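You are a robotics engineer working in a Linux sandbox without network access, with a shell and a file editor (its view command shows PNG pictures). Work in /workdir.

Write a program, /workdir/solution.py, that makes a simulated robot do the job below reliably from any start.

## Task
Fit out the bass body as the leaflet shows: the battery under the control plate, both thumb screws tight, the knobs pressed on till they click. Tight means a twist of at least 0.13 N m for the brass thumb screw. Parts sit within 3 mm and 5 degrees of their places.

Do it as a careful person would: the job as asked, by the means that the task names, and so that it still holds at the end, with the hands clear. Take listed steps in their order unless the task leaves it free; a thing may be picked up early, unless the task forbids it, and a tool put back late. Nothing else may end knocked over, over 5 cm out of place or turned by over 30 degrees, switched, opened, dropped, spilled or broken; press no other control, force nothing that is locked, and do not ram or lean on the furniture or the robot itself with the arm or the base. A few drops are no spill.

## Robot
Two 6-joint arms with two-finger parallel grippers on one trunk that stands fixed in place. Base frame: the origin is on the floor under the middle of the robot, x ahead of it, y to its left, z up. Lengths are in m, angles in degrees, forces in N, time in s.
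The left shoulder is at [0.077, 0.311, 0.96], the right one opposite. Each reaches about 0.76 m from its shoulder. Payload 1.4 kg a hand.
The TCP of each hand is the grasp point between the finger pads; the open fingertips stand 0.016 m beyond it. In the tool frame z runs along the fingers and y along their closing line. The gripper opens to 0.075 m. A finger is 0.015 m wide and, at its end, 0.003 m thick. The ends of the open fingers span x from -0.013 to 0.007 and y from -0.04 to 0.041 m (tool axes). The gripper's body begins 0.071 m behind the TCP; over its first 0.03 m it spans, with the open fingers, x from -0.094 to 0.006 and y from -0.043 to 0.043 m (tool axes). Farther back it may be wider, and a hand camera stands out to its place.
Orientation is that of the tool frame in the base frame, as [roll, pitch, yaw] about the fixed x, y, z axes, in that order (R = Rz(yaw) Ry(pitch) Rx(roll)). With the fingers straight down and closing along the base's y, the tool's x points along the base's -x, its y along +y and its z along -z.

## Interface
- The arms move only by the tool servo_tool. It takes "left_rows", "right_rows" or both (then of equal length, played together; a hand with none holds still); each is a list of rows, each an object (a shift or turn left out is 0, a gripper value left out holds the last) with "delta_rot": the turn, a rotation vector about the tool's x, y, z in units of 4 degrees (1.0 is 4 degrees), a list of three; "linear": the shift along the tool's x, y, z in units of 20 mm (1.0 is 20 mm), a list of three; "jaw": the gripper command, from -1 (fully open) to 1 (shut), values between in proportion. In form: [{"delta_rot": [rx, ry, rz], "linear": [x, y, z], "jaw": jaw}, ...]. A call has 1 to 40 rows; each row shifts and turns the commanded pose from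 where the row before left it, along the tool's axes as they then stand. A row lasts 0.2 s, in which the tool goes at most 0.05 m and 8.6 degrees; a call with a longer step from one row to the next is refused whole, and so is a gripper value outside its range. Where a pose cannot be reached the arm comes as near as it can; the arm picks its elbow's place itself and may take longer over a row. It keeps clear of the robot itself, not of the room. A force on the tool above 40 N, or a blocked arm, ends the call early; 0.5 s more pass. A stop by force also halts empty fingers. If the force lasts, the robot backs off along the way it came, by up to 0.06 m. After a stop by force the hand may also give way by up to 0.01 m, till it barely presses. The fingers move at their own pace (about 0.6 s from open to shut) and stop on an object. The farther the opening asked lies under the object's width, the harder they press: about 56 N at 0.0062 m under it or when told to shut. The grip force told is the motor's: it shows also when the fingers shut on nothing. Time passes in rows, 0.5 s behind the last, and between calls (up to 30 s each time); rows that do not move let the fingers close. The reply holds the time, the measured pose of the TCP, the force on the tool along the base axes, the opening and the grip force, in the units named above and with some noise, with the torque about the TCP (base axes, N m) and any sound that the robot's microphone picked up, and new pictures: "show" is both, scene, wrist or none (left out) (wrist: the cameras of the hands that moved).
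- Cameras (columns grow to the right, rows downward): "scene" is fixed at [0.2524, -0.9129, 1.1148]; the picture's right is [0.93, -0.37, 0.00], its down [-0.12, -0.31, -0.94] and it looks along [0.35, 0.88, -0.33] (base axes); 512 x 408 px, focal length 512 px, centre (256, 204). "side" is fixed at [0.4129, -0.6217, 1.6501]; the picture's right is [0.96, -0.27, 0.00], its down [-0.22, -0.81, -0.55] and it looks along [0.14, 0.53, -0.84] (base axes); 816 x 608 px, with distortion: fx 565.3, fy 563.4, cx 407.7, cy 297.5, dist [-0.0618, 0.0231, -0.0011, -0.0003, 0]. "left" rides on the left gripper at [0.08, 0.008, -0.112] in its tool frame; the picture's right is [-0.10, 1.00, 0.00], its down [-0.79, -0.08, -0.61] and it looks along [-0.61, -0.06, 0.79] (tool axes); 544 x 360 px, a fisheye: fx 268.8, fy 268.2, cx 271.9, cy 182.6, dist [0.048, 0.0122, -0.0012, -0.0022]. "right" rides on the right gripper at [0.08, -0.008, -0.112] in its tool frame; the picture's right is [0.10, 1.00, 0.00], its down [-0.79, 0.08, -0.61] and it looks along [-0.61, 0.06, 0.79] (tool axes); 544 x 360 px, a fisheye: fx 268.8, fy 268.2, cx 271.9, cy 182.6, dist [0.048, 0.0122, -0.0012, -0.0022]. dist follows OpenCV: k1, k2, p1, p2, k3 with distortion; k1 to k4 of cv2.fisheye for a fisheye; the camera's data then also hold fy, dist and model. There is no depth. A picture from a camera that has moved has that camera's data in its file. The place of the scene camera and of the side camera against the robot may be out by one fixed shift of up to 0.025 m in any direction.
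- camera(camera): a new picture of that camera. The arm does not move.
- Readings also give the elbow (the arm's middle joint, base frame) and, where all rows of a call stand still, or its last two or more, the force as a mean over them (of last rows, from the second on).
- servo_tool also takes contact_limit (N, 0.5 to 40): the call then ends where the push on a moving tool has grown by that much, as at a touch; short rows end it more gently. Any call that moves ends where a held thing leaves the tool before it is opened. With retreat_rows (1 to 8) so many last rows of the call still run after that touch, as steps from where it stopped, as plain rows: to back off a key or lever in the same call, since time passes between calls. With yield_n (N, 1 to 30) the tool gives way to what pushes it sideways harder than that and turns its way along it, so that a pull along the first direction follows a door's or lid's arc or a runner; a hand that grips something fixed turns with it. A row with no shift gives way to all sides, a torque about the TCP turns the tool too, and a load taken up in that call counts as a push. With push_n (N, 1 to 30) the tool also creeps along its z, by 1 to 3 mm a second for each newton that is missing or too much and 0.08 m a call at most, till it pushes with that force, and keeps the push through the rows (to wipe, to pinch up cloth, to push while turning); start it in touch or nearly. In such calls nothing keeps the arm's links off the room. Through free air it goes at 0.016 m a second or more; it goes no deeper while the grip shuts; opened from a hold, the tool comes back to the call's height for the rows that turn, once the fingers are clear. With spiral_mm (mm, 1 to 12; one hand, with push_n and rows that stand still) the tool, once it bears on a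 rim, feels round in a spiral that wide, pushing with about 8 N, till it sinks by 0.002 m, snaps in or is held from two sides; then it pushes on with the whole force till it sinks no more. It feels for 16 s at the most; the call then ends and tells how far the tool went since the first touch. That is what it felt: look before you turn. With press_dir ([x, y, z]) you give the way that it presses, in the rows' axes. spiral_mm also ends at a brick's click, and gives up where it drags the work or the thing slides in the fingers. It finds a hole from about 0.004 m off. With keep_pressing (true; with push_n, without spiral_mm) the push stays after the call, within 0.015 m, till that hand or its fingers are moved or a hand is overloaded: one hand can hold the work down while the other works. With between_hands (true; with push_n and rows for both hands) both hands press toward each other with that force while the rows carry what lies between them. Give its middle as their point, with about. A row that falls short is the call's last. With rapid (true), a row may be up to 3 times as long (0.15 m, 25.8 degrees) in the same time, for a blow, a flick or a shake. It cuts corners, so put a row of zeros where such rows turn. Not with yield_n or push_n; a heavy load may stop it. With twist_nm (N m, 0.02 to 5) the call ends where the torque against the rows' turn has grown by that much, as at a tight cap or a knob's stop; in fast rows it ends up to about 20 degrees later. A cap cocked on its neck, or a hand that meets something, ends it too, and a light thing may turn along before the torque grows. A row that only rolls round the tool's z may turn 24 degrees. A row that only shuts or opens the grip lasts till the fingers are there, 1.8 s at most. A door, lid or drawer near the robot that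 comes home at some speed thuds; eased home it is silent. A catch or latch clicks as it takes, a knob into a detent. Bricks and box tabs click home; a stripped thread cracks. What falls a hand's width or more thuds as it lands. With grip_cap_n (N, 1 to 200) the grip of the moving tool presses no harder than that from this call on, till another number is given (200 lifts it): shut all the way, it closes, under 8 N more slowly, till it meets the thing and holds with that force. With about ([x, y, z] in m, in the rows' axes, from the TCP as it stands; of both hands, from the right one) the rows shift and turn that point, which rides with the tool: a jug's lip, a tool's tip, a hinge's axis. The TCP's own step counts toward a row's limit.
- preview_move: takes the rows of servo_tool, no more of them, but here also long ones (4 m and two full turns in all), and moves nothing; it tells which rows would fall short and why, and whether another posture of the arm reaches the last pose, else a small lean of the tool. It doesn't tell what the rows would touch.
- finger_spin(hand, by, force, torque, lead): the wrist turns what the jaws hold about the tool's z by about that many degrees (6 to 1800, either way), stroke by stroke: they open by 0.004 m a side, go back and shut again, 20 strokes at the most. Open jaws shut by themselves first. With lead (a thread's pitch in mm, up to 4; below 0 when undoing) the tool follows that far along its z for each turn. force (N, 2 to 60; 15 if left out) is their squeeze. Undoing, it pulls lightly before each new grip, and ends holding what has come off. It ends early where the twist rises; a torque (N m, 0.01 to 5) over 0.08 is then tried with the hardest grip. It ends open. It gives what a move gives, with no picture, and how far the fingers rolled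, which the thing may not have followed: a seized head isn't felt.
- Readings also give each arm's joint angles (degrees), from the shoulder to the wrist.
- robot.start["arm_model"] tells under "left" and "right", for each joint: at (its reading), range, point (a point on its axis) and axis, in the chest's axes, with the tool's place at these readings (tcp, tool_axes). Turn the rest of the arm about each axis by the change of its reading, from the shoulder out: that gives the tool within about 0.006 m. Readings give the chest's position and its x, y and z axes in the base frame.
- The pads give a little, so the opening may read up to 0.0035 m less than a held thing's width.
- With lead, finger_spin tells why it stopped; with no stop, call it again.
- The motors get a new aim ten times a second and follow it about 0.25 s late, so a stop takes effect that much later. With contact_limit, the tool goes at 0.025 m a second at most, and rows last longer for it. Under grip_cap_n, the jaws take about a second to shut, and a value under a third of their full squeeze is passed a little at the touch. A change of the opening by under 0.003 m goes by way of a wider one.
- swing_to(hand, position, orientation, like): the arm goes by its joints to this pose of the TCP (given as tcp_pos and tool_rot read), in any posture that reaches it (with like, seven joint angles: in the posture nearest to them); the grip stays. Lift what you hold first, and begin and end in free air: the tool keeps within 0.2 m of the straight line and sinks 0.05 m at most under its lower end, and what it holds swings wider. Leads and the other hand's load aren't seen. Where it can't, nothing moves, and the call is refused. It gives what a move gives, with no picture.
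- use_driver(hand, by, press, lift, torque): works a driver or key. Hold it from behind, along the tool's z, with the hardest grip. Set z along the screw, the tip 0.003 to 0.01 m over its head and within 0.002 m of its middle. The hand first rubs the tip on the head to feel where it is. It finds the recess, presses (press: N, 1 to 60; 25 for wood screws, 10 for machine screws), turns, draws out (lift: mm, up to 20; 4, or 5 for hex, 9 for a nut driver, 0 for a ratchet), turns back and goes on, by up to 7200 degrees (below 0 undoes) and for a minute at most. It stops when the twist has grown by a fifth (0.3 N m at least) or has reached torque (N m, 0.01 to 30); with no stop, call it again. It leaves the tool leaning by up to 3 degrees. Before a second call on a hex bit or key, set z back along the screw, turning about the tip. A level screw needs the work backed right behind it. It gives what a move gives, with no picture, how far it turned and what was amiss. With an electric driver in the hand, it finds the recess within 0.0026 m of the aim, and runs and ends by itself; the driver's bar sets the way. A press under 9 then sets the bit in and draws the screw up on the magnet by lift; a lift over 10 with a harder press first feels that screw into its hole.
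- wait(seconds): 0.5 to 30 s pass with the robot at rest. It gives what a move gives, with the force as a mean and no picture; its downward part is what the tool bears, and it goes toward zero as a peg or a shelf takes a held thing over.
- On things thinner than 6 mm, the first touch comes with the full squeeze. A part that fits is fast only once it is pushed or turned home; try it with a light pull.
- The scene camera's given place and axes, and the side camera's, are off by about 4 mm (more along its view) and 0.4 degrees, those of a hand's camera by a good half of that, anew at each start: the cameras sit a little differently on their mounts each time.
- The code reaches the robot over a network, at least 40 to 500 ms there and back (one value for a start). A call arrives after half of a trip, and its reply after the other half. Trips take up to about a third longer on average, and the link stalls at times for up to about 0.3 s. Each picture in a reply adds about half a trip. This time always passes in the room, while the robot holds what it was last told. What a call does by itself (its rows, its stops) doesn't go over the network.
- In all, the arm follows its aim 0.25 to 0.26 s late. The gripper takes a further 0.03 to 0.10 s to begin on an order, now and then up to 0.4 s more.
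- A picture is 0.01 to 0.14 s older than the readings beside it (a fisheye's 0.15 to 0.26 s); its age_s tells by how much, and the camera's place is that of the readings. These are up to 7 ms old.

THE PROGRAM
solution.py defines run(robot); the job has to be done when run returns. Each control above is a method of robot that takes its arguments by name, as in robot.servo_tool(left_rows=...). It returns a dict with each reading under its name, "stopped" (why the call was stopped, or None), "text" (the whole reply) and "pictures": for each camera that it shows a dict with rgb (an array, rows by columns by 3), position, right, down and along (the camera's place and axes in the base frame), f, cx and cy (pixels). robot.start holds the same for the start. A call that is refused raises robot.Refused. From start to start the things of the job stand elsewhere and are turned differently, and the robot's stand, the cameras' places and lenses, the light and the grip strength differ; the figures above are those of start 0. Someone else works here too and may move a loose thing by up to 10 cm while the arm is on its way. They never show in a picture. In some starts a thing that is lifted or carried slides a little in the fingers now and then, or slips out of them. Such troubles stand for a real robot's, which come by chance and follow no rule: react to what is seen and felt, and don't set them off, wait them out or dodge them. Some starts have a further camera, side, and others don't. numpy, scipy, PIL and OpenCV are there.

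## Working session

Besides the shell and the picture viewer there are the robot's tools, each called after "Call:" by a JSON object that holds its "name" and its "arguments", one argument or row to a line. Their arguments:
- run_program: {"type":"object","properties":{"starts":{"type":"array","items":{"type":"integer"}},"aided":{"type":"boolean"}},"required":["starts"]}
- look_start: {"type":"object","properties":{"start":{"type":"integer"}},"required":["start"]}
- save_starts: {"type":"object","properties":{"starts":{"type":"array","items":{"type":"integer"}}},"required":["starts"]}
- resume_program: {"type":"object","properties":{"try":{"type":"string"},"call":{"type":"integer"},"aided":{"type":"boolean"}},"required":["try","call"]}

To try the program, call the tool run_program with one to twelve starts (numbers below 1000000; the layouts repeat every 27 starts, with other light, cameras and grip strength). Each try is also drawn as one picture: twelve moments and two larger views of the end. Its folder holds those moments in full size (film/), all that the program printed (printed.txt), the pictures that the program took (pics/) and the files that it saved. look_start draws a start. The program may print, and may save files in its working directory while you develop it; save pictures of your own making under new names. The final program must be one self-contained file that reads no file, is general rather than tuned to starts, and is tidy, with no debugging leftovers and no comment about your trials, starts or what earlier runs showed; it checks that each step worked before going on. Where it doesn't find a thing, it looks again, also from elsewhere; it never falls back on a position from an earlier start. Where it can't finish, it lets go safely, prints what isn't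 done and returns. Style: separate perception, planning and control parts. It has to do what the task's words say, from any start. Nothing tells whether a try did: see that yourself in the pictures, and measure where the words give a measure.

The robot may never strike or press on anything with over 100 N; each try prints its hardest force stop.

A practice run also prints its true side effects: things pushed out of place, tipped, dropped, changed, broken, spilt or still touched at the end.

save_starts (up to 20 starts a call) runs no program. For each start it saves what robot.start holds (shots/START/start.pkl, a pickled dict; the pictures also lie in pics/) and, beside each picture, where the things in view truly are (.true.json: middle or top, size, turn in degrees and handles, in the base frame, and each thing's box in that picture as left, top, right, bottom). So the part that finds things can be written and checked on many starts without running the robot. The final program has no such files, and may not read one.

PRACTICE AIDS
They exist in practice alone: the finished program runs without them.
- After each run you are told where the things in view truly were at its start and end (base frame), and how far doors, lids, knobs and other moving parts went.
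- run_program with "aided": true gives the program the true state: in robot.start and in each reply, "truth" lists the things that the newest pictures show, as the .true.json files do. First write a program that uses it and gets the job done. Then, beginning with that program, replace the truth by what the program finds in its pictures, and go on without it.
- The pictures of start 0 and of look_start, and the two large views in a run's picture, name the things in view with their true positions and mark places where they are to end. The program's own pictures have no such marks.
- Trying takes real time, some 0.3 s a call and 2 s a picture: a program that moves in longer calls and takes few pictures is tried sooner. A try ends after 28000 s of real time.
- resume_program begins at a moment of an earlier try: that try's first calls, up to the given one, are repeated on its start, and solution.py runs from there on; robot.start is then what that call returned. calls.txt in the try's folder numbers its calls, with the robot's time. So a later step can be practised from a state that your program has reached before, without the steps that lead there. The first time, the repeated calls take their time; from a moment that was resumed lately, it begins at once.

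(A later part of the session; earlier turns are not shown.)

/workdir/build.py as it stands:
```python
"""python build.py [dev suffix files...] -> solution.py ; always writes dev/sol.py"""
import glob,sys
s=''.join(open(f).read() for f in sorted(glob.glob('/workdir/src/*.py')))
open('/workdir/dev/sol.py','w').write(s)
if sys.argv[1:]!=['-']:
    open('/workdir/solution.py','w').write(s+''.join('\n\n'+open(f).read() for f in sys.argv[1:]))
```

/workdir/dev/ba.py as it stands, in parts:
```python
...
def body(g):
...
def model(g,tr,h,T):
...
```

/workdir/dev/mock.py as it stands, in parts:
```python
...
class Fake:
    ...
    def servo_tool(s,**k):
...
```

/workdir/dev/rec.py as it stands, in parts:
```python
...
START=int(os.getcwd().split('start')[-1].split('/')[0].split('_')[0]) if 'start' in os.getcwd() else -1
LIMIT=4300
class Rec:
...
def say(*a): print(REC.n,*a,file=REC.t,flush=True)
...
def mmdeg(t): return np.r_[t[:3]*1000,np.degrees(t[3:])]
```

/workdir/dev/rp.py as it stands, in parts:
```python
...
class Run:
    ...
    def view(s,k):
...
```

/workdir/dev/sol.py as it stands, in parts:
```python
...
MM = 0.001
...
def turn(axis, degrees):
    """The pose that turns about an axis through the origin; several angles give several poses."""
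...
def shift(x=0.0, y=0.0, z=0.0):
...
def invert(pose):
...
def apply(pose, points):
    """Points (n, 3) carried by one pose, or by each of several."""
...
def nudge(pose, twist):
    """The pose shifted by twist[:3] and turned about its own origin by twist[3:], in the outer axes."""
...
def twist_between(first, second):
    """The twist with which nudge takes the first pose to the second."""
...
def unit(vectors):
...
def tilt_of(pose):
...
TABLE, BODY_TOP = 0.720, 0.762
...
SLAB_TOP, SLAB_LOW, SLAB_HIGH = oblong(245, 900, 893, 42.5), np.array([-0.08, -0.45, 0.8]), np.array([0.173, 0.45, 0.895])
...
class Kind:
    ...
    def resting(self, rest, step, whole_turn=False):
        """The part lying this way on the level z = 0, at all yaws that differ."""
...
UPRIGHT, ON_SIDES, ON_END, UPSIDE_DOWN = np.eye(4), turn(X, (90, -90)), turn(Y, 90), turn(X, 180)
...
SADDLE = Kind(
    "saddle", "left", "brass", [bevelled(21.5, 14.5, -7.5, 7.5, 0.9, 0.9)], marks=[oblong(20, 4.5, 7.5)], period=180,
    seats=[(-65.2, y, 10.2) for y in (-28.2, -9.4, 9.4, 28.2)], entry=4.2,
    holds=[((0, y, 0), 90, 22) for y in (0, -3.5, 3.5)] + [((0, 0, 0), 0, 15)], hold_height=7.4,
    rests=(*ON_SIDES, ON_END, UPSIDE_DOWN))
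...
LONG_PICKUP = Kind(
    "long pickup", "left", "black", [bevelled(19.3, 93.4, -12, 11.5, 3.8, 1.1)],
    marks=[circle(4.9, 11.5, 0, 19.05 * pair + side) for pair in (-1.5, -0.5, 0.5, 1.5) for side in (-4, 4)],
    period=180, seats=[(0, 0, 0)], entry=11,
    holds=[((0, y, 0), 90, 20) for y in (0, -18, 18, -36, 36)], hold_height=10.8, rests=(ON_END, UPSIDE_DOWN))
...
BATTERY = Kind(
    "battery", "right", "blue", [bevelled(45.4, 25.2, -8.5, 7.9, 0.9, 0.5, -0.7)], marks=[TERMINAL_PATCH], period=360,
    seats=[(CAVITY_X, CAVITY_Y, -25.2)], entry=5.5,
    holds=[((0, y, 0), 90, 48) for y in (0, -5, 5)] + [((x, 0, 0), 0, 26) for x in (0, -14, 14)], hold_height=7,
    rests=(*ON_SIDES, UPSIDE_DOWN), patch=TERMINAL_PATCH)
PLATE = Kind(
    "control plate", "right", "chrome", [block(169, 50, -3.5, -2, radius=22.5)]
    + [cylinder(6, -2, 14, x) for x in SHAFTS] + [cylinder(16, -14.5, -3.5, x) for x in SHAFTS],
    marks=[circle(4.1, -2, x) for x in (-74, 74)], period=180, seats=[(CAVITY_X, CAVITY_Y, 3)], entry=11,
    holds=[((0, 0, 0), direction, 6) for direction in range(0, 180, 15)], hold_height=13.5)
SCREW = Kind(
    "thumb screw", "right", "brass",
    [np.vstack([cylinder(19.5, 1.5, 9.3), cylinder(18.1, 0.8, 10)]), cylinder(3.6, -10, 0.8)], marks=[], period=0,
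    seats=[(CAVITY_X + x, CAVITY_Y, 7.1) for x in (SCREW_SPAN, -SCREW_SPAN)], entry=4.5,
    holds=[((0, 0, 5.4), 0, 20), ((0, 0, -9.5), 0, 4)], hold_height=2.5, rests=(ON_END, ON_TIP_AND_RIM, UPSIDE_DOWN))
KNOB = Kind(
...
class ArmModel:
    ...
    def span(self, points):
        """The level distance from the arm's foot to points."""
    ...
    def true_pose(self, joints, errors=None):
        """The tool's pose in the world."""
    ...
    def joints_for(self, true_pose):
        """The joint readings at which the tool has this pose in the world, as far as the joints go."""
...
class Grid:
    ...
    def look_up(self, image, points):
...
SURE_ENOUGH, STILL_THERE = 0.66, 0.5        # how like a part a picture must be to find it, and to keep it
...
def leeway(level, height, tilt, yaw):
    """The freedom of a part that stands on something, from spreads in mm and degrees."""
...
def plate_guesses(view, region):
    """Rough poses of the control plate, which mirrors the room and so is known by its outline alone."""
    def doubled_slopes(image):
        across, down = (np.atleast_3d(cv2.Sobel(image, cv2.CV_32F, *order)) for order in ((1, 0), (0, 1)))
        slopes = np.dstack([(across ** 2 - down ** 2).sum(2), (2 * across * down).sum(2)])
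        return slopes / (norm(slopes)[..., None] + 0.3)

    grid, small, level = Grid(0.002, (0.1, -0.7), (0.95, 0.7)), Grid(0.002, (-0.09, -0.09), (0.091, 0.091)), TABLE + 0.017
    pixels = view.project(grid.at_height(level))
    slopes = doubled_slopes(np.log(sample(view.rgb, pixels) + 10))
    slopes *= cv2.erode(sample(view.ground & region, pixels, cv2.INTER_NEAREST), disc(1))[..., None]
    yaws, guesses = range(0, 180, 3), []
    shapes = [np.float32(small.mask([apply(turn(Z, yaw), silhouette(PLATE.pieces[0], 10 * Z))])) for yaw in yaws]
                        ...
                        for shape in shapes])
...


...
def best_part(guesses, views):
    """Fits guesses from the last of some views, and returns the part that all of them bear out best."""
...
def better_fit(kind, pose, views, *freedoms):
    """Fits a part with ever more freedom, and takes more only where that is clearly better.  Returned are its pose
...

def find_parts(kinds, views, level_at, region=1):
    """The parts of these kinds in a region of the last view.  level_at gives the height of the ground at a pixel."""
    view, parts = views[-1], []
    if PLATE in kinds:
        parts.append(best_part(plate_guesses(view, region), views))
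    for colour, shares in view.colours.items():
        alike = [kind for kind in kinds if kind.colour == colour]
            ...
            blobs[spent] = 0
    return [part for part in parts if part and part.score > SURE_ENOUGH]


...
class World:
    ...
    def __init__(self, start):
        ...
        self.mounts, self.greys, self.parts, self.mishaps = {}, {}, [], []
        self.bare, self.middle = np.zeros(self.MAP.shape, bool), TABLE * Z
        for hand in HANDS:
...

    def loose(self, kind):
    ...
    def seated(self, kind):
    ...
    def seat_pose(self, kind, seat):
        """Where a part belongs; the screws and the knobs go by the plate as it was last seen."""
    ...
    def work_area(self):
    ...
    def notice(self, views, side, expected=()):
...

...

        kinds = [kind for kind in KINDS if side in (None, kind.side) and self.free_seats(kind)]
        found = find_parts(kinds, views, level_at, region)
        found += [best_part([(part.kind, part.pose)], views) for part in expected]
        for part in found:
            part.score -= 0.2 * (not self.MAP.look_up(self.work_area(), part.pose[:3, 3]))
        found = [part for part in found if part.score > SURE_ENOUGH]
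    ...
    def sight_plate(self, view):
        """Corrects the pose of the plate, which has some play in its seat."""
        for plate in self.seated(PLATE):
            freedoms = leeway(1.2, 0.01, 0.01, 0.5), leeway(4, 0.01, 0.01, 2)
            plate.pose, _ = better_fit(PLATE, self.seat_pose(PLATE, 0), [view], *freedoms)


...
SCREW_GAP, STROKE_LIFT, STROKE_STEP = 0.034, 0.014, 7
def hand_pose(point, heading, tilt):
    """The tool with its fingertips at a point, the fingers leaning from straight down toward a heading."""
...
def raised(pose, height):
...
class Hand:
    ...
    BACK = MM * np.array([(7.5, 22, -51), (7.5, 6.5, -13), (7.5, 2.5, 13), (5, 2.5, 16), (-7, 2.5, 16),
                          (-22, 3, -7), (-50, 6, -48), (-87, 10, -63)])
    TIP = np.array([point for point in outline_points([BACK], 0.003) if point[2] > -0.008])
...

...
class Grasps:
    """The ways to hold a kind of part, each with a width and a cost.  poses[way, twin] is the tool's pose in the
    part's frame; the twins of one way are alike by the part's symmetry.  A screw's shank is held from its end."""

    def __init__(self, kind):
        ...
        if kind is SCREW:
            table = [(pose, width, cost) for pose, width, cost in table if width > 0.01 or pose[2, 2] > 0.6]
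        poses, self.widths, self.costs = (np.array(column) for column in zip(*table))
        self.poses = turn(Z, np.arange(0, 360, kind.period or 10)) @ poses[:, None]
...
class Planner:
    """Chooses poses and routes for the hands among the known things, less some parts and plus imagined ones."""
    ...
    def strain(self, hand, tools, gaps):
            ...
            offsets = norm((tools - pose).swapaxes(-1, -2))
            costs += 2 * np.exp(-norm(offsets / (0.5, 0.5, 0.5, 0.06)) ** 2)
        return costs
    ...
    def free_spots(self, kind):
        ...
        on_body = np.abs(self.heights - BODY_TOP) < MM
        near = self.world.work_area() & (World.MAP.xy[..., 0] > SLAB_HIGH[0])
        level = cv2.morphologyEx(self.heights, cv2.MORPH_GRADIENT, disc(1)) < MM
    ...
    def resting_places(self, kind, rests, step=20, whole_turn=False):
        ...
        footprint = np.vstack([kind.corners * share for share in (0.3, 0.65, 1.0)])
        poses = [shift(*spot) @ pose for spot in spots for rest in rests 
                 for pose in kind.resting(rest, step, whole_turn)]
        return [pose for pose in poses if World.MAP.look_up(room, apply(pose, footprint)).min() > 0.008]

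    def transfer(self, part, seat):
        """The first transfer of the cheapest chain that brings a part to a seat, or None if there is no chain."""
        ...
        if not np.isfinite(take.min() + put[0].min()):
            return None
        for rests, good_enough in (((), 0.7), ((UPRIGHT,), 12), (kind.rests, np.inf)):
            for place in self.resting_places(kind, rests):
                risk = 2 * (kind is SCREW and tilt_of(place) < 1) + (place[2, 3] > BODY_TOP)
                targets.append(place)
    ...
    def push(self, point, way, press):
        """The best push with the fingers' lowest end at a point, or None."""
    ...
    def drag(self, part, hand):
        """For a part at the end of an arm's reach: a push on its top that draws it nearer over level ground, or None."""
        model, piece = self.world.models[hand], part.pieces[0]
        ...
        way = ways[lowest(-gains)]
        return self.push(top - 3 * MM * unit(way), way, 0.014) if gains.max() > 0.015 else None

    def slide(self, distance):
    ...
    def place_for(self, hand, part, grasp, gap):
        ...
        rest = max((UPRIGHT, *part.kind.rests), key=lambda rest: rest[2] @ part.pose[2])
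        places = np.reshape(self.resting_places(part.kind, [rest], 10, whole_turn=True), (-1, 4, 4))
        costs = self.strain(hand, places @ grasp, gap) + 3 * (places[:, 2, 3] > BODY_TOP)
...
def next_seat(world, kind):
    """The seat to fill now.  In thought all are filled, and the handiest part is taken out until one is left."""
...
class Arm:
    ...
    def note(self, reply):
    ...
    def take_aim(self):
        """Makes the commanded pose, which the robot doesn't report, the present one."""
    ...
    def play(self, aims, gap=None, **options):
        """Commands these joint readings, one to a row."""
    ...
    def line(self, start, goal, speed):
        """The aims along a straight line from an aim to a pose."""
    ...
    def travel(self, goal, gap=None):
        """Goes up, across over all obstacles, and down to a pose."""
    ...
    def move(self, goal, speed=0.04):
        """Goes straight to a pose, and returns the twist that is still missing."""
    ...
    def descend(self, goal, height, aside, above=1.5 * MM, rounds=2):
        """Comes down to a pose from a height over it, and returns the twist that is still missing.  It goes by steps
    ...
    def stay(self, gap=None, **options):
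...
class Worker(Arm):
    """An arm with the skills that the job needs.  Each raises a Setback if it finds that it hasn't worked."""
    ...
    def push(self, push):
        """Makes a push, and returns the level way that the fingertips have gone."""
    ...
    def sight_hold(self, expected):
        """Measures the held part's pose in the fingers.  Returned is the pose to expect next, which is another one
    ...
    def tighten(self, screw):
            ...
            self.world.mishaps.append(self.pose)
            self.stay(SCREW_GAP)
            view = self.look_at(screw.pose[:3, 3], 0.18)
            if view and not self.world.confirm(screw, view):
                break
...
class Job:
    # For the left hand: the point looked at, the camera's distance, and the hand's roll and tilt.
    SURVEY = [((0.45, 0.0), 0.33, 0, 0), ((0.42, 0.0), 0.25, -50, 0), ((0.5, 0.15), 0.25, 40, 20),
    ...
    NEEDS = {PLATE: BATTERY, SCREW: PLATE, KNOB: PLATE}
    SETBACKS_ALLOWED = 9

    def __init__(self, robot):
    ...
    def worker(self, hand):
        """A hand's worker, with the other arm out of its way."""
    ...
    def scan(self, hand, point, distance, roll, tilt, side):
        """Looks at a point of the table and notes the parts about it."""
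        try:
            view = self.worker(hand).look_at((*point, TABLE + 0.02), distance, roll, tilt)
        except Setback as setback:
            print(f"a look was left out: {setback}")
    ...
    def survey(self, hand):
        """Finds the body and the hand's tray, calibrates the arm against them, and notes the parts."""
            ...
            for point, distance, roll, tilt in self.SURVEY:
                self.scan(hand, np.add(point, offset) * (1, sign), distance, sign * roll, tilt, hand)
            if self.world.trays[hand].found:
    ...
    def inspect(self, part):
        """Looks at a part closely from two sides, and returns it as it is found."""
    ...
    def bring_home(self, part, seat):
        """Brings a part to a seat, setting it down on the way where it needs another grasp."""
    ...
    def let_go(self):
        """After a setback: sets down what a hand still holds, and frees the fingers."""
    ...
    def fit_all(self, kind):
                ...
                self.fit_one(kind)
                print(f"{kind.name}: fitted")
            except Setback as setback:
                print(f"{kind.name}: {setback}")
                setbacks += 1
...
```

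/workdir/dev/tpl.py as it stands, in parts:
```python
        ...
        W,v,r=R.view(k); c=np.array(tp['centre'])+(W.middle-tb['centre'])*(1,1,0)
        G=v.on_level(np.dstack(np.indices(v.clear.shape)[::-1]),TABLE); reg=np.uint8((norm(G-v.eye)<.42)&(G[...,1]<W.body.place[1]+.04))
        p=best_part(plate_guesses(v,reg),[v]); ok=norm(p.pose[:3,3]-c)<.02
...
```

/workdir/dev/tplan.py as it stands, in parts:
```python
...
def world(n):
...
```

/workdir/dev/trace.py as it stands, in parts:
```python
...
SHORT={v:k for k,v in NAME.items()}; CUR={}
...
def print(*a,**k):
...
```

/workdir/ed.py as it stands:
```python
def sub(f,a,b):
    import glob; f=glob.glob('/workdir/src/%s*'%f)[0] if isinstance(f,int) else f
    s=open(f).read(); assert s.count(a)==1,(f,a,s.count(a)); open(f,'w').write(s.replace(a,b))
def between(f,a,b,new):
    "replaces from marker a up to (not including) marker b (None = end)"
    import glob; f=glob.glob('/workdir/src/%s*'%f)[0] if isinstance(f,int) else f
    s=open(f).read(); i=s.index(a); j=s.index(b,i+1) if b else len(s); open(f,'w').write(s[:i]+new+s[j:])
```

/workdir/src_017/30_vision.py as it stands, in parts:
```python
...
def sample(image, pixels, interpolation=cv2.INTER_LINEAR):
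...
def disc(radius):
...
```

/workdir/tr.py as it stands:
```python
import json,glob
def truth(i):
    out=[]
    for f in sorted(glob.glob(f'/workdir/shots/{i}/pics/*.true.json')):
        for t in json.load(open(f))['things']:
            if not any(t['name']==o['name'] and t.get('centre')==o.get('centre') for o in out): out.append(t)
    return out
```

View /workdir/v/a.png

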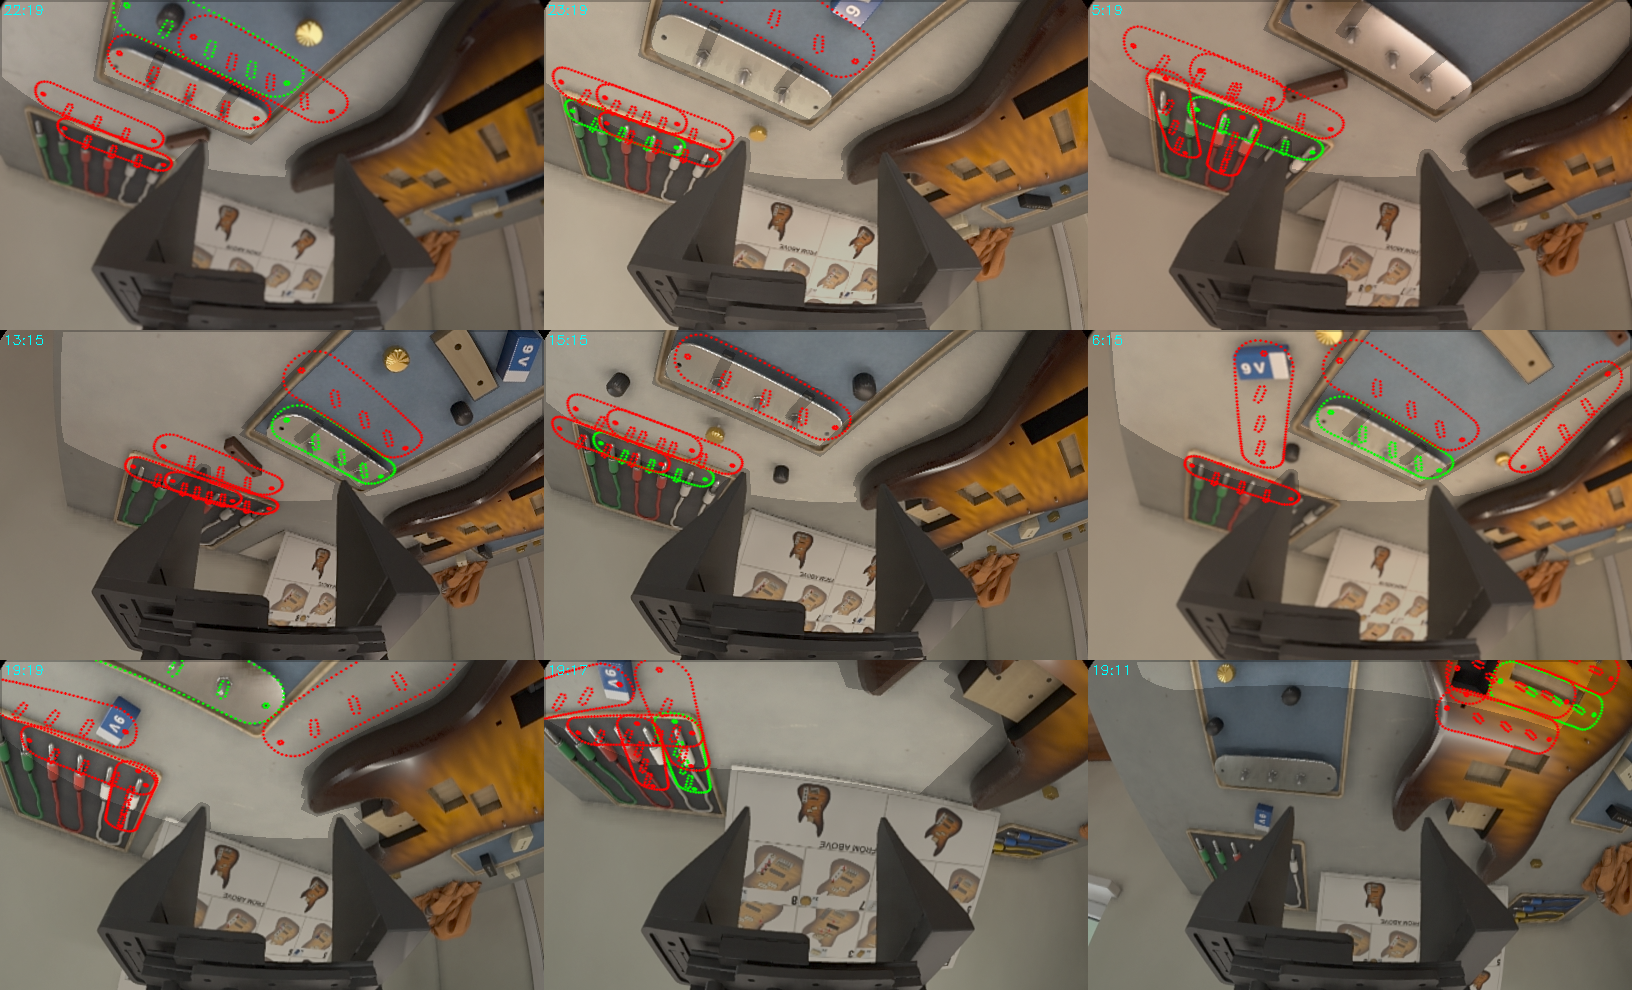

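```bash
cd /workdir && cat > e.py <<'E'
from ed import *
sub(40,'''TABLE + 0.017
''','''TABLE + 0.02
''')
sub(40,'''cv2.erode(sample(view.ground & region, pixels, cv2.INTER_NEAREST), disc(1))''','''cv2.erode(sample(view.clear & region & ~view.body, pixels, cv2.INTER_NEAREST), disc(1))''')
sub('/workdir/dev/tpl.py','''&(G[...,1]<W.body.place[1]+.04))''','''&(G[...,1]<W.body.place[1]+.04)&W.MAP.look_up(W.work_area(),G))''')
E
python e.py && python build.py - && cd dev && (python tpl.py 017 > /tmp/a & python tpl.py 015 > /tmp/b; wait; cat /tmp/a /tmp/b); cat ../src/30_vision.py | sed -n 1,154p
```

```text
11 [ 15. -26.] 17:OK80 19:OK104
16 [  5. -27.] 13:OK73 17:FALSE62[ 21. -34.] 19:OK100
17 [  5. -27.] 13:OK102 17:FALSE64[ 22. -36.] 19:OK111
18 [  5. -33.] 19:OK101
19 [  6. -28.] 21:OK72
21 [  4. -30.] 19:OK103 21:OK80
22 [  6. -28.] 13:FALSE61[-13. -35.] 17:OK95 19:OK90
23 [  6. -28.] 17:OK79 19:OK107
24 [  4. -29.] 13:OK93 19:OK108
4 [  1. -34.] 15:OK58 17:FALSE69[ 22. -33.] 21:OK70
5 [  6. -29.] 13:OK70 15:FALSE62[-12. -22.] 17:FALSE63[ 22. -33.] 19:OK99 21:OK60
8 [  5. -30.] 17:OK95 19:OK87
0 [  6. -29.] 14:OK87
1 [  6. -29.]
13 [  5. -31.] 9:OK83 11:OK63 13:OK100 15:OK104
14 [ -2. -25.] 11:OK100 13:OK65 17:OK89
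15 [  6. -28.] 15:OK92
20 [ 12. -33.] 13:OK111 15:OK100
3 [  6. -28.] 13:OK91 15:OK93 17:OK91
6 [  5. -30.] 11:OK57 13:OK47 15:OK94
7 [  6. -29.] 15:OK92
9 [  6. -29.]


# ======================================================================================================
# Perception: pictures and edges
# ======================================================================================================

class View:
    """A hand camera's picture, with the camera's pose.  Its masks: clear is where the robot hides nothing, and body
    is where the body hides what is lower than its top."""

    def __init__(self, picture, pose):
        self.rgb = np.asarray(picture["rgb"], np.float32)
        self.focal, self.centre = np.array([picture["f"], picture["fy"]]), np.array([picture["cx"], picture["cy"]])
        self.lens = np.r_[np.asarray(picture["dist"])[::-1], 1.0]
        self.pose = pose
        self.clear = np.pad(np.ones(np.subtract(self.rgb.shape[:2], 4), np.uint8), 2)
        self.body = np.zeros_like(self.clear)

    @property
    def eye(self):
        return self.pose[:3, 3]

    def project(self, points):
        local = (points - self.eye) @ self.pose[:3, :3]
        angle = np.minimum(np.arctan2(norm(local[..., :2]), local[..., 2]), 1.5)
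        return unit(local[..., :2]) * (angle * np.polyval(self.lens, angle ** 2))[..., None] * self.focal + self.centre

    def rays(self, pixels):
        flat, angles = (pixels - self.centre) / self.focal, np.linspace(0, 1.5, 300)
        angle = np.interp(norm(flat), angles * np.polyval(self.lens, angles ** 2), angles)[..., None]
        return np.concatenate([unit(flat) * np.sin(angle), np.cos(angle)], -1) @ self.pose[:3, :3].T

    def on_level(self, pixels, height):
        """Where the rays of these pixels come down to a height."""
        rays = self.rays(pixels)
        return self.eye + rays * (height - self.eye[2]) / np.minimum(rays[..., 2:], -0.01)

    def paint(self, loops, grow=0):
        """A mask of what lies inside these closed lines, grown by some pixels."""
        mask = np.zeros_like(self.clear)
        for loop in loops:
            cv2.fillPoly(mask, [np.int32(self.project(subdivide(loop, 4)) * 8)], 1, shift=3)
        return cv2.dilate(mask, disc(grow))

    def edges(self, contour, reach, clear):
        """Looks across a contour.  For each of its points that is in the clear: the strength of the edge at
        every half pixel within reach, and how many pixels it goes across for a metre along each axis."""
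        points, tangents = contour[:, :3], contour[:, 3:6]
        pixels = self.project(points)
        along = unit(self.project(points + 1e-4 * tangents) - pixels)
        across = along[:, ::-1] * (-1, 1)
        line = pixels[:, None] + across[:, None] * np.arange(-reach - 0.75, reach + 1, 0.5)[:, None]
        colour = np.mean([sample(self.rgb, line + side * along[:, None], cv2.INTER_CUBIC) for side in (-1, 0, 1)], 0)
        slope = colour[:, 3:] - colour[:, :-3]
        strength = np.where(contour[:, 6:] > 0, slope[..., 0] - slope[..., 2], norm(slope) * 0.7)
        strength /= colour.max((1, 2))[:, None] + 25
        in_clear = sample(clear, line, cv2.INTER_NEAREST)
        strength *= in_clear[:, 3:] & in_clear[:, :-3]
        screened = sample(self.body, pixels[None], cv2.INTER_NEAREST)[0] & (points[:, 2] < BODY_TOP - 2 * MM)
        seen = in_clear[:, line.shape[1] // 2] > screened
        rates = dot(self.project(points[:, None] + 1e-5 * np.eye(3)) - pixels[:, None], across[:, None]) / 1e-5
        return seen, np.maximum(strength[seen], 0), rates[seen]


def sample(image, pixels, interpolation=cv2.INTER_LINEAR):
    return cv2.remap(image, np.float32(pixels), None, interpolation)


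def disc(radius):
    return cv2.getStructuringElement(cv2.MORPH_ELLIPSE, (2 * radius + 1, 2 * radius + 1))


def subdivide(loop, parts):
    steps = (np.roll(loop, -1, 0) - loop)[:, None] * np.arange(parts)[:, None] / parts
    return (loop[:, None] + steps).reshape(-1, 3)


def silhouette(corners, eye):
    """The closed line that bounds a convex piece for this eye, counterclockwise."""
    ahead = unit(corners.mean(0) - eye)
    right = unit(np.cross(ahead, (0.31, 0.57, 0.1)))
    flat = (corners - eye) @ np.c_[right, np.cross(right, ahead)] / np.maximum((corners - eye) @ ahead, MM)[:, None]
    return corners[cv2.convexHull(np.float32(flat), returnPoints=False)[:, 0]]


def trace(loop, spacing, least=8):
    """A contour along a closed line.  Its rows hold a point, the tangent, and 1 if the outside is the warmer."""
    sides = np.roll(loop, -1, 0) - loop
    ends = np.cumsum(norm(sides))
    count = max(least, int(ends[-1] / spacing))
    stations = (np.arange(count) + 0.5) * ends[-1] / count
    side = np.searchsorted(ends, stations)
    tangents = unit(sides[side])
    return np.c_[loop[side] + sides[side] + tangents * (stations - ends[side])[:, None], tangents, np.zeros(count)]


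def carry_contour(pose, contour):
    return np.c_[apply(pose, contour[:, :3]), contour[:, 3:6] @ pose[:3, :3].T, contour[:, 6]]


def twist_rates(points, rates, origin):
    """How many pixels edge points go across for each component of a twist about the origin."""
    return np.c_[rates, np.cross(points - origin, rates)]


FAINT_EDGE, PLAIN_EDGE = 0.04, 0.12


def edge_peaks(strength):
    """For each half pixel of each profile: the exact offset of the peak there, and its weight (0 if none)."""
    left, middle, right = strength[:, :-2], strength[:, 1:-1], strength[:, 2:]
    is_peak = (middle > left) & (middle >= right) & (middle > FAINT_EDGE) & (left * right > 0)
    fraction = np.clip((left - right) / np.minimum(left - 2 * middle + right, -1e-9) / 2, -1, 1)
    return (np.arange(middle.shape[1]) - middle.shape[1] // 2 + fraction) / 2, is_peak * middle / (middle + PLAIN_EDGE)


def best_guess(strength, rates, guesses=600, points=6):
    """Tries steps that each put a few points on edges, and returns the one that suits all points best."""
    random = np.random.default_rng(0)
    offsets, weights = edge_peaks(strength)
    odds = (weights ** 2 * np.exp(-offsets ** 2 / (4 * norm(rates)[:, None] ** 2 + 4))).ravel() + 1e-12
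    chosen = random.choice(odds.size, (guesses, points), p=odds / odds.sum())
    rows = rates[chosen // offsets.shape[1]]
    columns = rows.transpose(0, 2, 1)
    steps = (columns @ np.linalg.solve(rows @ columns + 0.3 * np.eye(points), offsets.ravel()[chosen, None]))[..., 0]
    steps[0] = 0
    reward = np.pad(cv2.GaussianBlur(strength / (strength + PLAIN_EDGE), (5, 1), 0), ((0, 0), (1, 1)))
    cells = np.clip(np.int32(2 * steps @ rates.T + reward.shape[1] / 2), 0, reward.shape[1] - 1)
    return steps[np.argmax(reward[np.arange(len(rates)), cells].sum(1) - 0.15 * norm(steps) ** 2)]


def align(observe, unknowns):
    """Finds the unknowns, each of mean 0 and spread 1, that lay a model's contour on a picture's edges.

    observe(values, reach) gives the edge profiles and their rates for the unknowns.  Returned are the values,
    a square root of their covariance, and for each point in view whether it lies on an edge."""
    values = np.zeros(unknowns)
    _, rates = observe(values, 2)
    if len(rates) < 8:
        return values, np.eye(unknowns), np.zeros(len(rates), bool)
    values = best_guess(*observe(values, int(np.clip(3.5 * np.percentile(norm(rates), 80), 4, 30))))
    for reach, scale in ((5, 1.6), (3, 1.0), (3, 0.7), (3, 0.7)):
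        strength, rates = observe(values, reach)
        offsets, weights = edge_peaks(strength)
        step, rows = np.zeros(unknowns), np.arange(len(rates))
        for _ in range(4):
            misses = offsets - (rates @ step)[:, None]
            best = np.argmax(weights / (1 + (misses / (3 * scale)) ** 2), 1)
            trust = 2 * weights[rows, best] / (1 + (misses[rows, best] / scale) ** 2) ** 2
            information = rates.T @ (rates * trust[:, None]) + np.eye(unknowns)
            step = np.linalg.solve(information, rates.T @ (trust * offsets[rows, best]) - values)
        values = values + step
    on_edge = (weights[rows, best] > 0) & (np.abs(misses[rows, best]) < 0.8)
    return values, np.linalg.cholesky(np.linalg.inv(information)), on_edge
```

```bash
cd /workdir && cat src/10_geometry.py | sed -n 1,84p && python - <<'E'
from tr import *; import numpy as np
print(np.array([[t for t in (T if isinstance(T,list) else list(T.values())) if 'body' in t['name']][0]['centre'][:2] for i in range(27) for T in [truth(i)]]).T.round(2).tolist())
E
```

```text
# ======================================================================================================
# Geometry
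# ======================================================================================================

MM = 0.001
X, Y, Z = np.eye(3)


def rotation_of(vectors):
    """The matrices of rotation vectors."""
    return Rotation.from_rotvec(np.reshape(vectors, (-1, 3))).as_matrix().reshape(np.shape(vectors) + (3,))


def turn(axis, degrees):
    """The pose that turns about an axis through the origin; several angles give several poses."""
    return make_pose(rotation_of(np.radians(degrees)[..., None] * axis))


def shift(x=0.0, y=0.0, z=0.0):
    return make_pose(np.eye(3), (x, y, z))


def make_pose(rotation, position=0.0):
    pose = np.zeros(np.shape(rotation)[:-2] + (4, 4))
    pose[..., :3, :3], pose[..., :3, 3], pose[..., 3, 3] = rotation, position, 1.0
    return pose


def level_pose(x, y, z, yaw):
    return shift(x, y, z) @ turn(Z, yaw)


def invert(pose):
    back = np.swapaxes(pose[..., :3, :3], -1, -2)
    return make_pose(back, -(back @ pose[..., :3, 3:])[..., 0])


def apply(pose, points):
    """Points (n, 3) carried by one pose, or by each of several."""
    moved = np.asarray(points, float) @ np.swapaxes(pose[..., :3, :3], -1, -2)
    return moved + (pose[:3, 3] if pose.ndim == 2 else pose[..., None, :3, 3])


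def nudge(pose, twist):
    """The pose shifted by twist[:3] and turned about its own origin by twist[3:], in the outer axes."""
    return make_pose(rotation_of(twist[..., 3:]) @ pose[:3, :3], pose[:3, 3] + twist[..., :3])


def twist_between(first, second):
    """The twist with which nudge takes the first pose to the second."""
    rotation = Rotation.from_matrix(second[:3, :3] @ first[:3, :3].T).as_rotvec()
    return np.r_[second[:3, 3] - first[:3, 3], rotation]


def gap_between(first, second):
    """How far apart two poses are: (distance, degrees)."""
    twist = twist_between(first, second)
    return norm(twist[:3]), np.degrees(norm(twist[3:]))


def norm(vectors):
    return np.linalg.norm(vectors, axis=-1)


def dot(first, second):
    return np.sum(first * second, -1)


def unit(vectors):
    return vectors / (norm(vectors)[..., None] + 1e-12)


def yaw_of(pose):
    return np.degrees(np.arctan2(pose[1, 0], pose[0, 0]))


def tilt_of(pose):
    return np.degrees(np.arccos(np.clip(pose[..., 2, 2], -1.0, 1.0)))


def wrap(degrees, period=360.0):
    return (degrees + period / 2) % period - period / 2

[[0.6, 0.51, 0.45, 0.46, 0.51, 0.5, 0.56, 0.6, 0.6, 0.51, 0.51, 0.55, 0.51, 0.56, 0.55, 0.55, 0.51, 0.51, 0.6, 0.5, 0.46, 0.47, 0.6, 0.56, 0.52, 0.55, 0.56], [0.04, -0.06, -0.0, 0.04, -0.06, -0.01, 0.06, -0.06, -0.0, -0.06, -0.01, -0.0, 0.04, 0.11, -0.1, -0.06, 0.0, 0.06, -0.05, -0.11, 0.09, 0.05, -0.07, -0.07, 0.05, 0.01, -0.06]]
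```

```bash
cd /workdir && cat > e.py <<'E'
from ed import *
# A
sub(50,"(-22, 3, -7), (-50, 6, -48), (-87, 10, -63)])","(-22, 3, -7), (-50, 6, -48), (-92, 22, -49)])")
# B
sub(40,'''    view, parts = views[-1], []
    if PLATE in kinds:
        parts.append(best_part(plate_guesses(view, region), views))
''','''    view, parts = views[-1], []
''')
sub(40,'''def find_parts(kinds, views, level_at, region=1):
    """The parts of these kinds in a region of the last view.  level_at gives the height of the ground at a pixel."""''',
'''def coloured_parts(kinds, views, level_at, region):
    """The parts that show by their colour in a region of the last view.  level_at: the ground's height at a pixel."""''')
sub(40,"    return [part for part in parts if part and part.score > SURE_ENOUGH]","    return parts")
sub(45,'''        found = find_parts(kinds, views, level_at, region)
''','''        found, work_area = coloured_parts(kinds, views, level_at, region), self.work_area()
        if PLATE in kinds:
            found.append(best_part(plate_guesses(view, region & self.MAP.look_up(work_area, ground)), views))
''')
sub(45,"0.2 * (not self.MAP.look_up(self.work_area(), part.pose[:3, 3]))","0.2 * (not self.MAP.look_up(work_area, part.pose[:3, 3])) + 0.1 * (part.kind is PLATE)")
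sub(45,"self.bare, self.middle = np.zeros(self.MAP.shape, bool), TABLE * Z","""self.bare = np.zeros(self.MAP.shape, bool)      # where the ground has been seen to be bare
        self.middle = np.array([0.53, 0.0, TABLE])      # of the work area; it is put under the body once that is seen""")
between(70,"    # For the left hand: the point","    NEEDS =",'''    # For the left hand: the point looked at, from the work area's middle; the camera's distance; its roll and tilt.
    SURVEY = [((-0.08, 0.0), 0.33, 0, 0), ((-0.11, 0.0), 0.25, -50, 0), ((-0.03, 0.15), 0.25, 40, 20),
              ((-0.03, 0.3), 0.3, 0, -15), ((-0.18, 0.3), 0.26, 60, -20), ((-0.23, 0.2), 0.27, 0, -15),
              ((0.16, 0.25), 0.27, 10, 25), ((0.04, 0.3), 0.25, -30, 25), ((-0.13, 0.45), 0.28, -40, -15)]
''')
sub(70,"self.scan(hand, np.add(point, offset) * (1, sign), distance, sign * roll, tilt, hand)","""place = self.world.middle[:2] + np.add(point, offset) * (1, sign)
                self.scan(hand, place, distance, sign * roll, tilt, hand)""")
# C
sub(45,'''has some play in its seat."""
        for plate in self.seated(PLATE):
            freedoms = leeway(1.2, 0.01, 0.01, 0.5), leeway(4, 0.01, 0.01, 2)
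            plate.pose, _ = better_fit(PLATE, self.seat_pose(PLATE, 0), [view], *freedoms)''','''has some play in its seat, unless the view only grazes it."""
        for plate in self.seated(PLATE):
            if unit(view.eye - plate.pose[:3, 3])[2] > 0.4:
                freedoms = leeway(1.2, 0.01, 0.01, 0.5), leeway(4, 0.01, 0.01, 2)
                plate.pose, _ = better_fit(PLATE, self.seat_pose(PLATE, 0), [view], *freedoms)''')
# D
sub(50,'''a push on its top that draws it nearer over level ground, or None."""''','''a push, hooked over its far edge, that draws it nearer; or None."""''')
sub(50,'''        return self.push(top - 3 * MM * unit(way), way, 0.014) if gains.max() > 0.015 else None
''','''        faces = ConvexHull(piece - piece.mean(0)).equations
        edge = 1 / np.max(faces[:, :3] @ unit(way) / faces[:, 3])
        pushes = (self.push(top - (edge + beyond * MM) * unit(way), way, 0.016) for beyond in (5, 1, -3))
        return next(filter(None, pushes), None) if gains.max() > 0.015 else None
''')
# F
sub(50,"(World.MAP.xy[..., 0] > SLAB_HIGH[0])","(World.MAP.xy[..., 0] > SLAB_HIGH[0] + 0.035)")
# G
sub(70,"    SETBACKS_ALLOWED = 9\n","    SETBACKS_ALLOWED = 11       # for one seat\n")
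sub(70,'''                print(f"{kind.name}: fitted")
''','''                print(f"{kind.name}: fitted")
                setbacks = 0
''')
sub(50,"costs += 2 * np.exp(","costs += 3 * np.exp(")
# H
sub(65,'''                    break
            self.stay(SCREW_GAP)
            self.move(min(''','''                    break
            with contextlib.suppress(Setback):      # wound up by the twist, the wrist may be told short of its pose
                self.stay(SCREW_GAP)
            self.move(min(''')
# I
sub(17,"holds=[((0, 0, 5.4), 0, 20), ((0, 0, -9.5), 0, 4)], hold_height=2.5","holds=[((0, 0, 5.4), 0, 20)], hold_height=2.5")
sub(50,'''            table = [(pose, width, cost) for pose, width, cost in table if width > 0.01 or pose[2, 2] > 0.6]
''','''            table += [(UPSIDE_DOWN @ hand_pose(MM * (1.5 * np.sign(tilt) * X + 11 * Z), 0, tilt), 4 * MM, 1.5)
                      for tilt in (-48, -42, -36, -30, 42, 48, 54)]
''')
sub(50,"A screw's shank is held from its end.","An upturned screw is held by its shank.")
sub(50,'''            for place in self.resting_places(kind, rests):
''','''            for place in raised(self.resting_places(kind, rests), drop):
''')
sub(50,'''            return None
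        for rests, good_enough''','''            return None
        drop = 4 * MM * (kind is SCREW and tilt_of(part.pose) > 150)     # the fingers stand out beyond a held shank
        for rests, good_enough''')
sub(50,'''        poses = [shift(*spot) @ pose for spot in spots for rest in rests 
                 for pose in kind.resting(rest, step, whole_turn)]
        return [pose for pose in poses if World.MAP.look_up(room, apply(pose, footprint)).min() > 0.008]''','''        poses = np.reshape([shift(*spot) @ pose for spot in spots for rest in rests
                            for pose in kind.resting(rest, step, whole_turn)], (-1, 4, 4))
        return poses[World.MAP.look_up(room, apply(poses, footprint)).min(1) > 0.008]''')
sub(50,"np.reshape(self.resting_places(part.kind, [rest], 10, whole_turn=True), (-1, 4, 4))","self.resting_places(part.kind, [rest], 10, whole_turn=True)")
E
python e.py && cat > dev/x2.py <<'E'
class Done(Exception): pass
VAR=[(5,(2,3,4,5,6)),(8,(3,4,5,6,7,8)),'spiral',(12,(4,6,8,10,12)),(3,(2,3,4,5))]
_ins=Worker.insert
def xins(self,transfer):
    part,kind,expected=self.part,self.part.kind,self.hold
    if kind not in (SADDLE,SCREW): return _ins(self,transfer)
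    in_seat=invert(self.world.seat_pose(kind,transfer.seat))@transfer.target; clear=(kind.entry+3.5)*MM; hover=clear+.016
    self.travel(raised(transfer.target@invert(self.hold),hover)); t0=time.time()
    for n in range(25):
        if time.time()-t0>1150: break
        var=VAR[n%5]; offset=apply(turn(Z,137.5*n+START*50),X)*2*MM
        try:
            if n<2 or n%5==3: expected=self.sight_hold(expected)
            home=self.world.seat_pose(kind,transfer.seat)@in_seat@invert(self.hold); goal=shift(*offset)@home
            at=lambda:mmdeg(twist_between(home,self.pose))[:3]
            self.descend(raised(goal,clear),hover-clear,.9*MM,above=3*MM,rounds=1)
            self.move(raised(goal,-7*MM),speed=.031); L=[at()]
            if L[0][2]>1.2:
                if var=='spiral':
                    self.note(self.robot.servo_tool(**{self.hand+'_rows':[{}]*3},push_n=8,spiral_mm=10,press_dir=(-self.pose[2,:3]).tolist())); L.append(at())
                else:
                    for radius in var[1]:
                        ring=turn(Z,np.arange(0,360,36))[:,:3,0]*radius*MM+(L[0][2]-var[0])*MM*Z
                        self.play(self.model.joints_for(nudge(goal,self.trim+np.pad(ring,((0,0),(0,3)))))); L.append(at())
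                        if L[-1][2]<L[0][2]-3: break
                    self.move(raised(goal,-7*MM),speed=.031); L.append(at())
            T=[t for t in self.reply.get('truth') or [] if SHORT[kind] in t['name'] and t['centre'][2]>.76]
            say('RUB',var if var=='spiral' else var[0],offset[:2]*1000,*L,[(t['centre'][2],t['tilt']) for t in T])
            if var=='spiral':
                for _ in range(4):
                    if at()[2]<20: self.play(self.line(self.aim,raised(self.model.true_pose(self.aim),.025),.04))
                self.take_aim()
            self.move(raised(goal,hover+4*MM))
        except Setback as s: print(s); self.move(raised(self.pose,.025))
    raise Done
Worker.insert=xins
def xrun(j):
    W=j.world; lay=START%27
    try:
        if lay in (8,18):
            kind=LONG_PICKUP if lay==8 else SADDLE; j.survey('left'); m=W.models['left']
            for _ in range(3):
                try:
                    p=j.inspect(max(W.loose(kind),key=lambda p:m.span(p.pose[:3,3]))); d=Planner(W,p).drag(p,'left')
                    if not d: break
                    p.pose=shift(*j.worker('left').push(d))@p.pose
                except Setback as s: print(s)
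            j.fit_all(SADDLE)
        j.survey('right'); j.survey('left')
        if lay in (1,6,16):
            j.fit_all(BATTERY); j.fit_all(PLATE)
            for _ in range(4):
                try:
                    L=[j.inspect(p) for p in W.loose(SCREW) if p in W.parts]
                    j.bring_home(j.inspect(max(W.loose(SCREW),key=lambda p:tilt_of(p.pose))),next_seat(W,SCREW))
                except Setback as s: print(s); j.let_go()
        elif lay==24: j.fit_all(BATTERY); j.fit_all(PLATE); j.fit_all(SCREW)
        else: j.fit_all(SADDLE)
    except Done: pass
Job.run=xrun
E
sed -i 's/^LIMIT=4300/LIMIT=2700/' dev/rec.py; python build.py - && cat plan.sh && cat dev/tplan.py | head -50
```

```text
cd /workdir; python build.py - && cd dev && export OMP_NUM_THREADS=1 OPENBLAS_NUM_THREADS=1 && (python tplan.py 'range(0,12)' > /tmp/a.txt 2>&1 & python tplan.py 'range(12,27)' > /tmp/b.txt 2>&1; wait; cat /tmp/a.txt /tmp/b.txt | grep -E "${1:-.}" | head -c 6000)
from fing import *; import sys,time; sys.path.insert(0,'..'); from tr import truth
cv2.setNumThreads(1)
NAME={'saddle':SADDLE,'cream':CREAM_PICKUP,'long':LONG_PICKUP,'rest':THUMB_REST,'battery':BATTERY,'plate':PLATE,'screw':SCREW,'knob':KNOB}
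def world(n):
    W=World(pickle.load(open(f'../shots/{n}/start.pkl','rb'))); T=truth(n); b=[t for t in T if 'body' in t['name']][0]
    B=level_pose(*b['centre'],b['yaw'])@shift(*-BODY_MIDDLE); W.body.place[:]=*B[:2,3],b['yaw']; W.body.found=True; W.middle=np.r_[b['centre'][:2],TABLE]
    for h,o in (('left',(-.054,.282)),('right',(-.053,-.299))): W.trays[h].place[:2]=np.add(b['centre'][:2],o); W.trays[h].found=True
    W.bare=(W.MAP.mask([W.middle+TABLE_TOP*.93])>0)&~(W.MAP.mask([apply(t.pose,t.outside) for t in W.trays.values()])>0)
    for t in T:
        for k in NAME:
            if k in t['name']: W.parts.append(Part(NAME[k],level_pose(*t['centre'],t['yaw'])@turn(Y,t['tilt'] if k=='screw' else 0)))
    return W
def desc(W,h,T):
    m=W.models[h]; J=m.rough_joints(T); return 'r%.2f t%d j6:%d m%d'%(norm((T-m.foot)[:2,3]),(180-tilt_of(T))*np.sign(-T[2,0]),J[5],m.margin(J))
if __name__=='__main__':
  for n in eval(sys.argv[1]):
    W=world(n); t0=time.time(); out=[]; W.body.place[:2]+=pull_needed(W)*W.body.pose[:2,0]
    for kind in KINDS:
        while W.loose(kind):
            s=[]; seat=next_seat(W,kind); part=sorted(W.loose(kind),key=lambda p:-norm((p.pose-W.models[kind.side].foot)[:2,3]))[W.free_seats(kind).index(seat)]
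            for k in range(5):
                P=Planner(W,part); tr=P.transfer(part,seat)
                if not tr:
                    can=np.isfinite(P.grasp_costs(kind,part.pose,PICK_SPARE).min()); d=(part.pose-W.models[kind.side].foot)[:3,3]*(1,1,0)
                    s.append('NOSEAT' if can else 'NOGRASP r%.3f'%norm(d))
                    if can: break
                    if (dr:=P.drag(part,kind.side)): s.append('drag %s %s'%(desc(W,dr.hand,dr.tool),np.round(dr.way[:2]*1000))); part.pose=shift(*dr.way)@part.pose; continue
                    pl=P.pinch(part,kind.side); s.append('pinch '+(desc(W,pl.hand,part.pose@pl.grasp)+' slope%d g%d > '%(np.degrees((part.pose@pl.grasp)[2,1]),pl.width*1000+9)+desc(W,pl.hand,pl.target@pl.grasp) if pl else 'NONE'))
                    if pl: part.pose=pl.target; continue
                    part.pose=shift(*(unit(d)*.06*np.sign(.4-norm(d))))@part.pose@turn(Z,40); continue
                s.append('%s %.1f [%s > %s]'%(tr.hand[0],P.cost,desc(W,tr.hand,part.pose@tr.grasp),desc(W,tr.hand,tr.target@tr.grasp)) if len(sys.argv)>2 else '%s%.0f'%(tr.hand[0],P.cost)); part.pose=tr.target
                if tr.seat is not None: break
            part.seat=seat; part.pose=W.seat_pose(kind,part.seat)
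            if len(s)>1 or not tr or P.cost>5 or len(sys.argv)>2: out.append([k for k in NAME if NAME[k] is kind][0]+str(seat)+':'+','.join(s))
    print(n,'%.0fs'%(time.time()-t0),(' ' if len(sys.argv)<3 else '\n').join(out),flush=True)
```

```bash
cd /workdir/dev && export OMP_NUM_THREADS=1 OPENBLAS_NUM_THREADS=1 && (python tplan.py '[1,8]' > /tmp/a.txt 2>&1 & python tplan.py '[16,18]' > /tmp/b.txt 2>&1; wait; cat /tmp/a.txt /tmp/b.txt | tail -20 | cut -c1-500); cd ..; python build.py dev/rec.py dev/trace.py dev/x2.py; (bash plan.sh > /tmp/plan.txt 2>&1 &)
```

```text
1 53s saddle0:NOGRASP r0.477,pinch r0.48 t18 j6:-11 m49 slope-3 g53 > r0.38 t18 j6:16 m61,l0 saddle3:r5,r2 battery0:r5,r2 screw0:r5,r1
8 46s long0:NOGRASP r0.721,drag r0.72 t65 j6:93 m15 [-80.   8.],NOGRASP r0.641,pinch r0.63 t48 j6:44 m17 slope8 g74 > r0.39 t48 j6:96 m21,l0 battery0:r5,r2 screw0:NOGRASP r0.425,pinch r0.43 t1 j6:54 m42 slope0 g32 > r0.47 t1 j6:23 m20,r4,r0
16 50s screw0:r6,r1
18 10s saddle0:NOGRASP r0.733,drag r0.74 t70 j6:82 m4 [-74.  15.],l1 saddle1:NOGRASP r0.672,pinch r0.66 t50 j6:22 m11 slope2 g46 > r0.37 t50 j6:-30 m33,l3 cream0:l3,r1 long0:NOGRASP r0.597,pinch r0.59 t33 j6:55 m19 slope11 g46 > r0.40 t33 j6:83 m34,l1 screw0:NOGRASP r0.724,drag r0.72 t65 j6:93 m14 [-78.  40.],r1
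```

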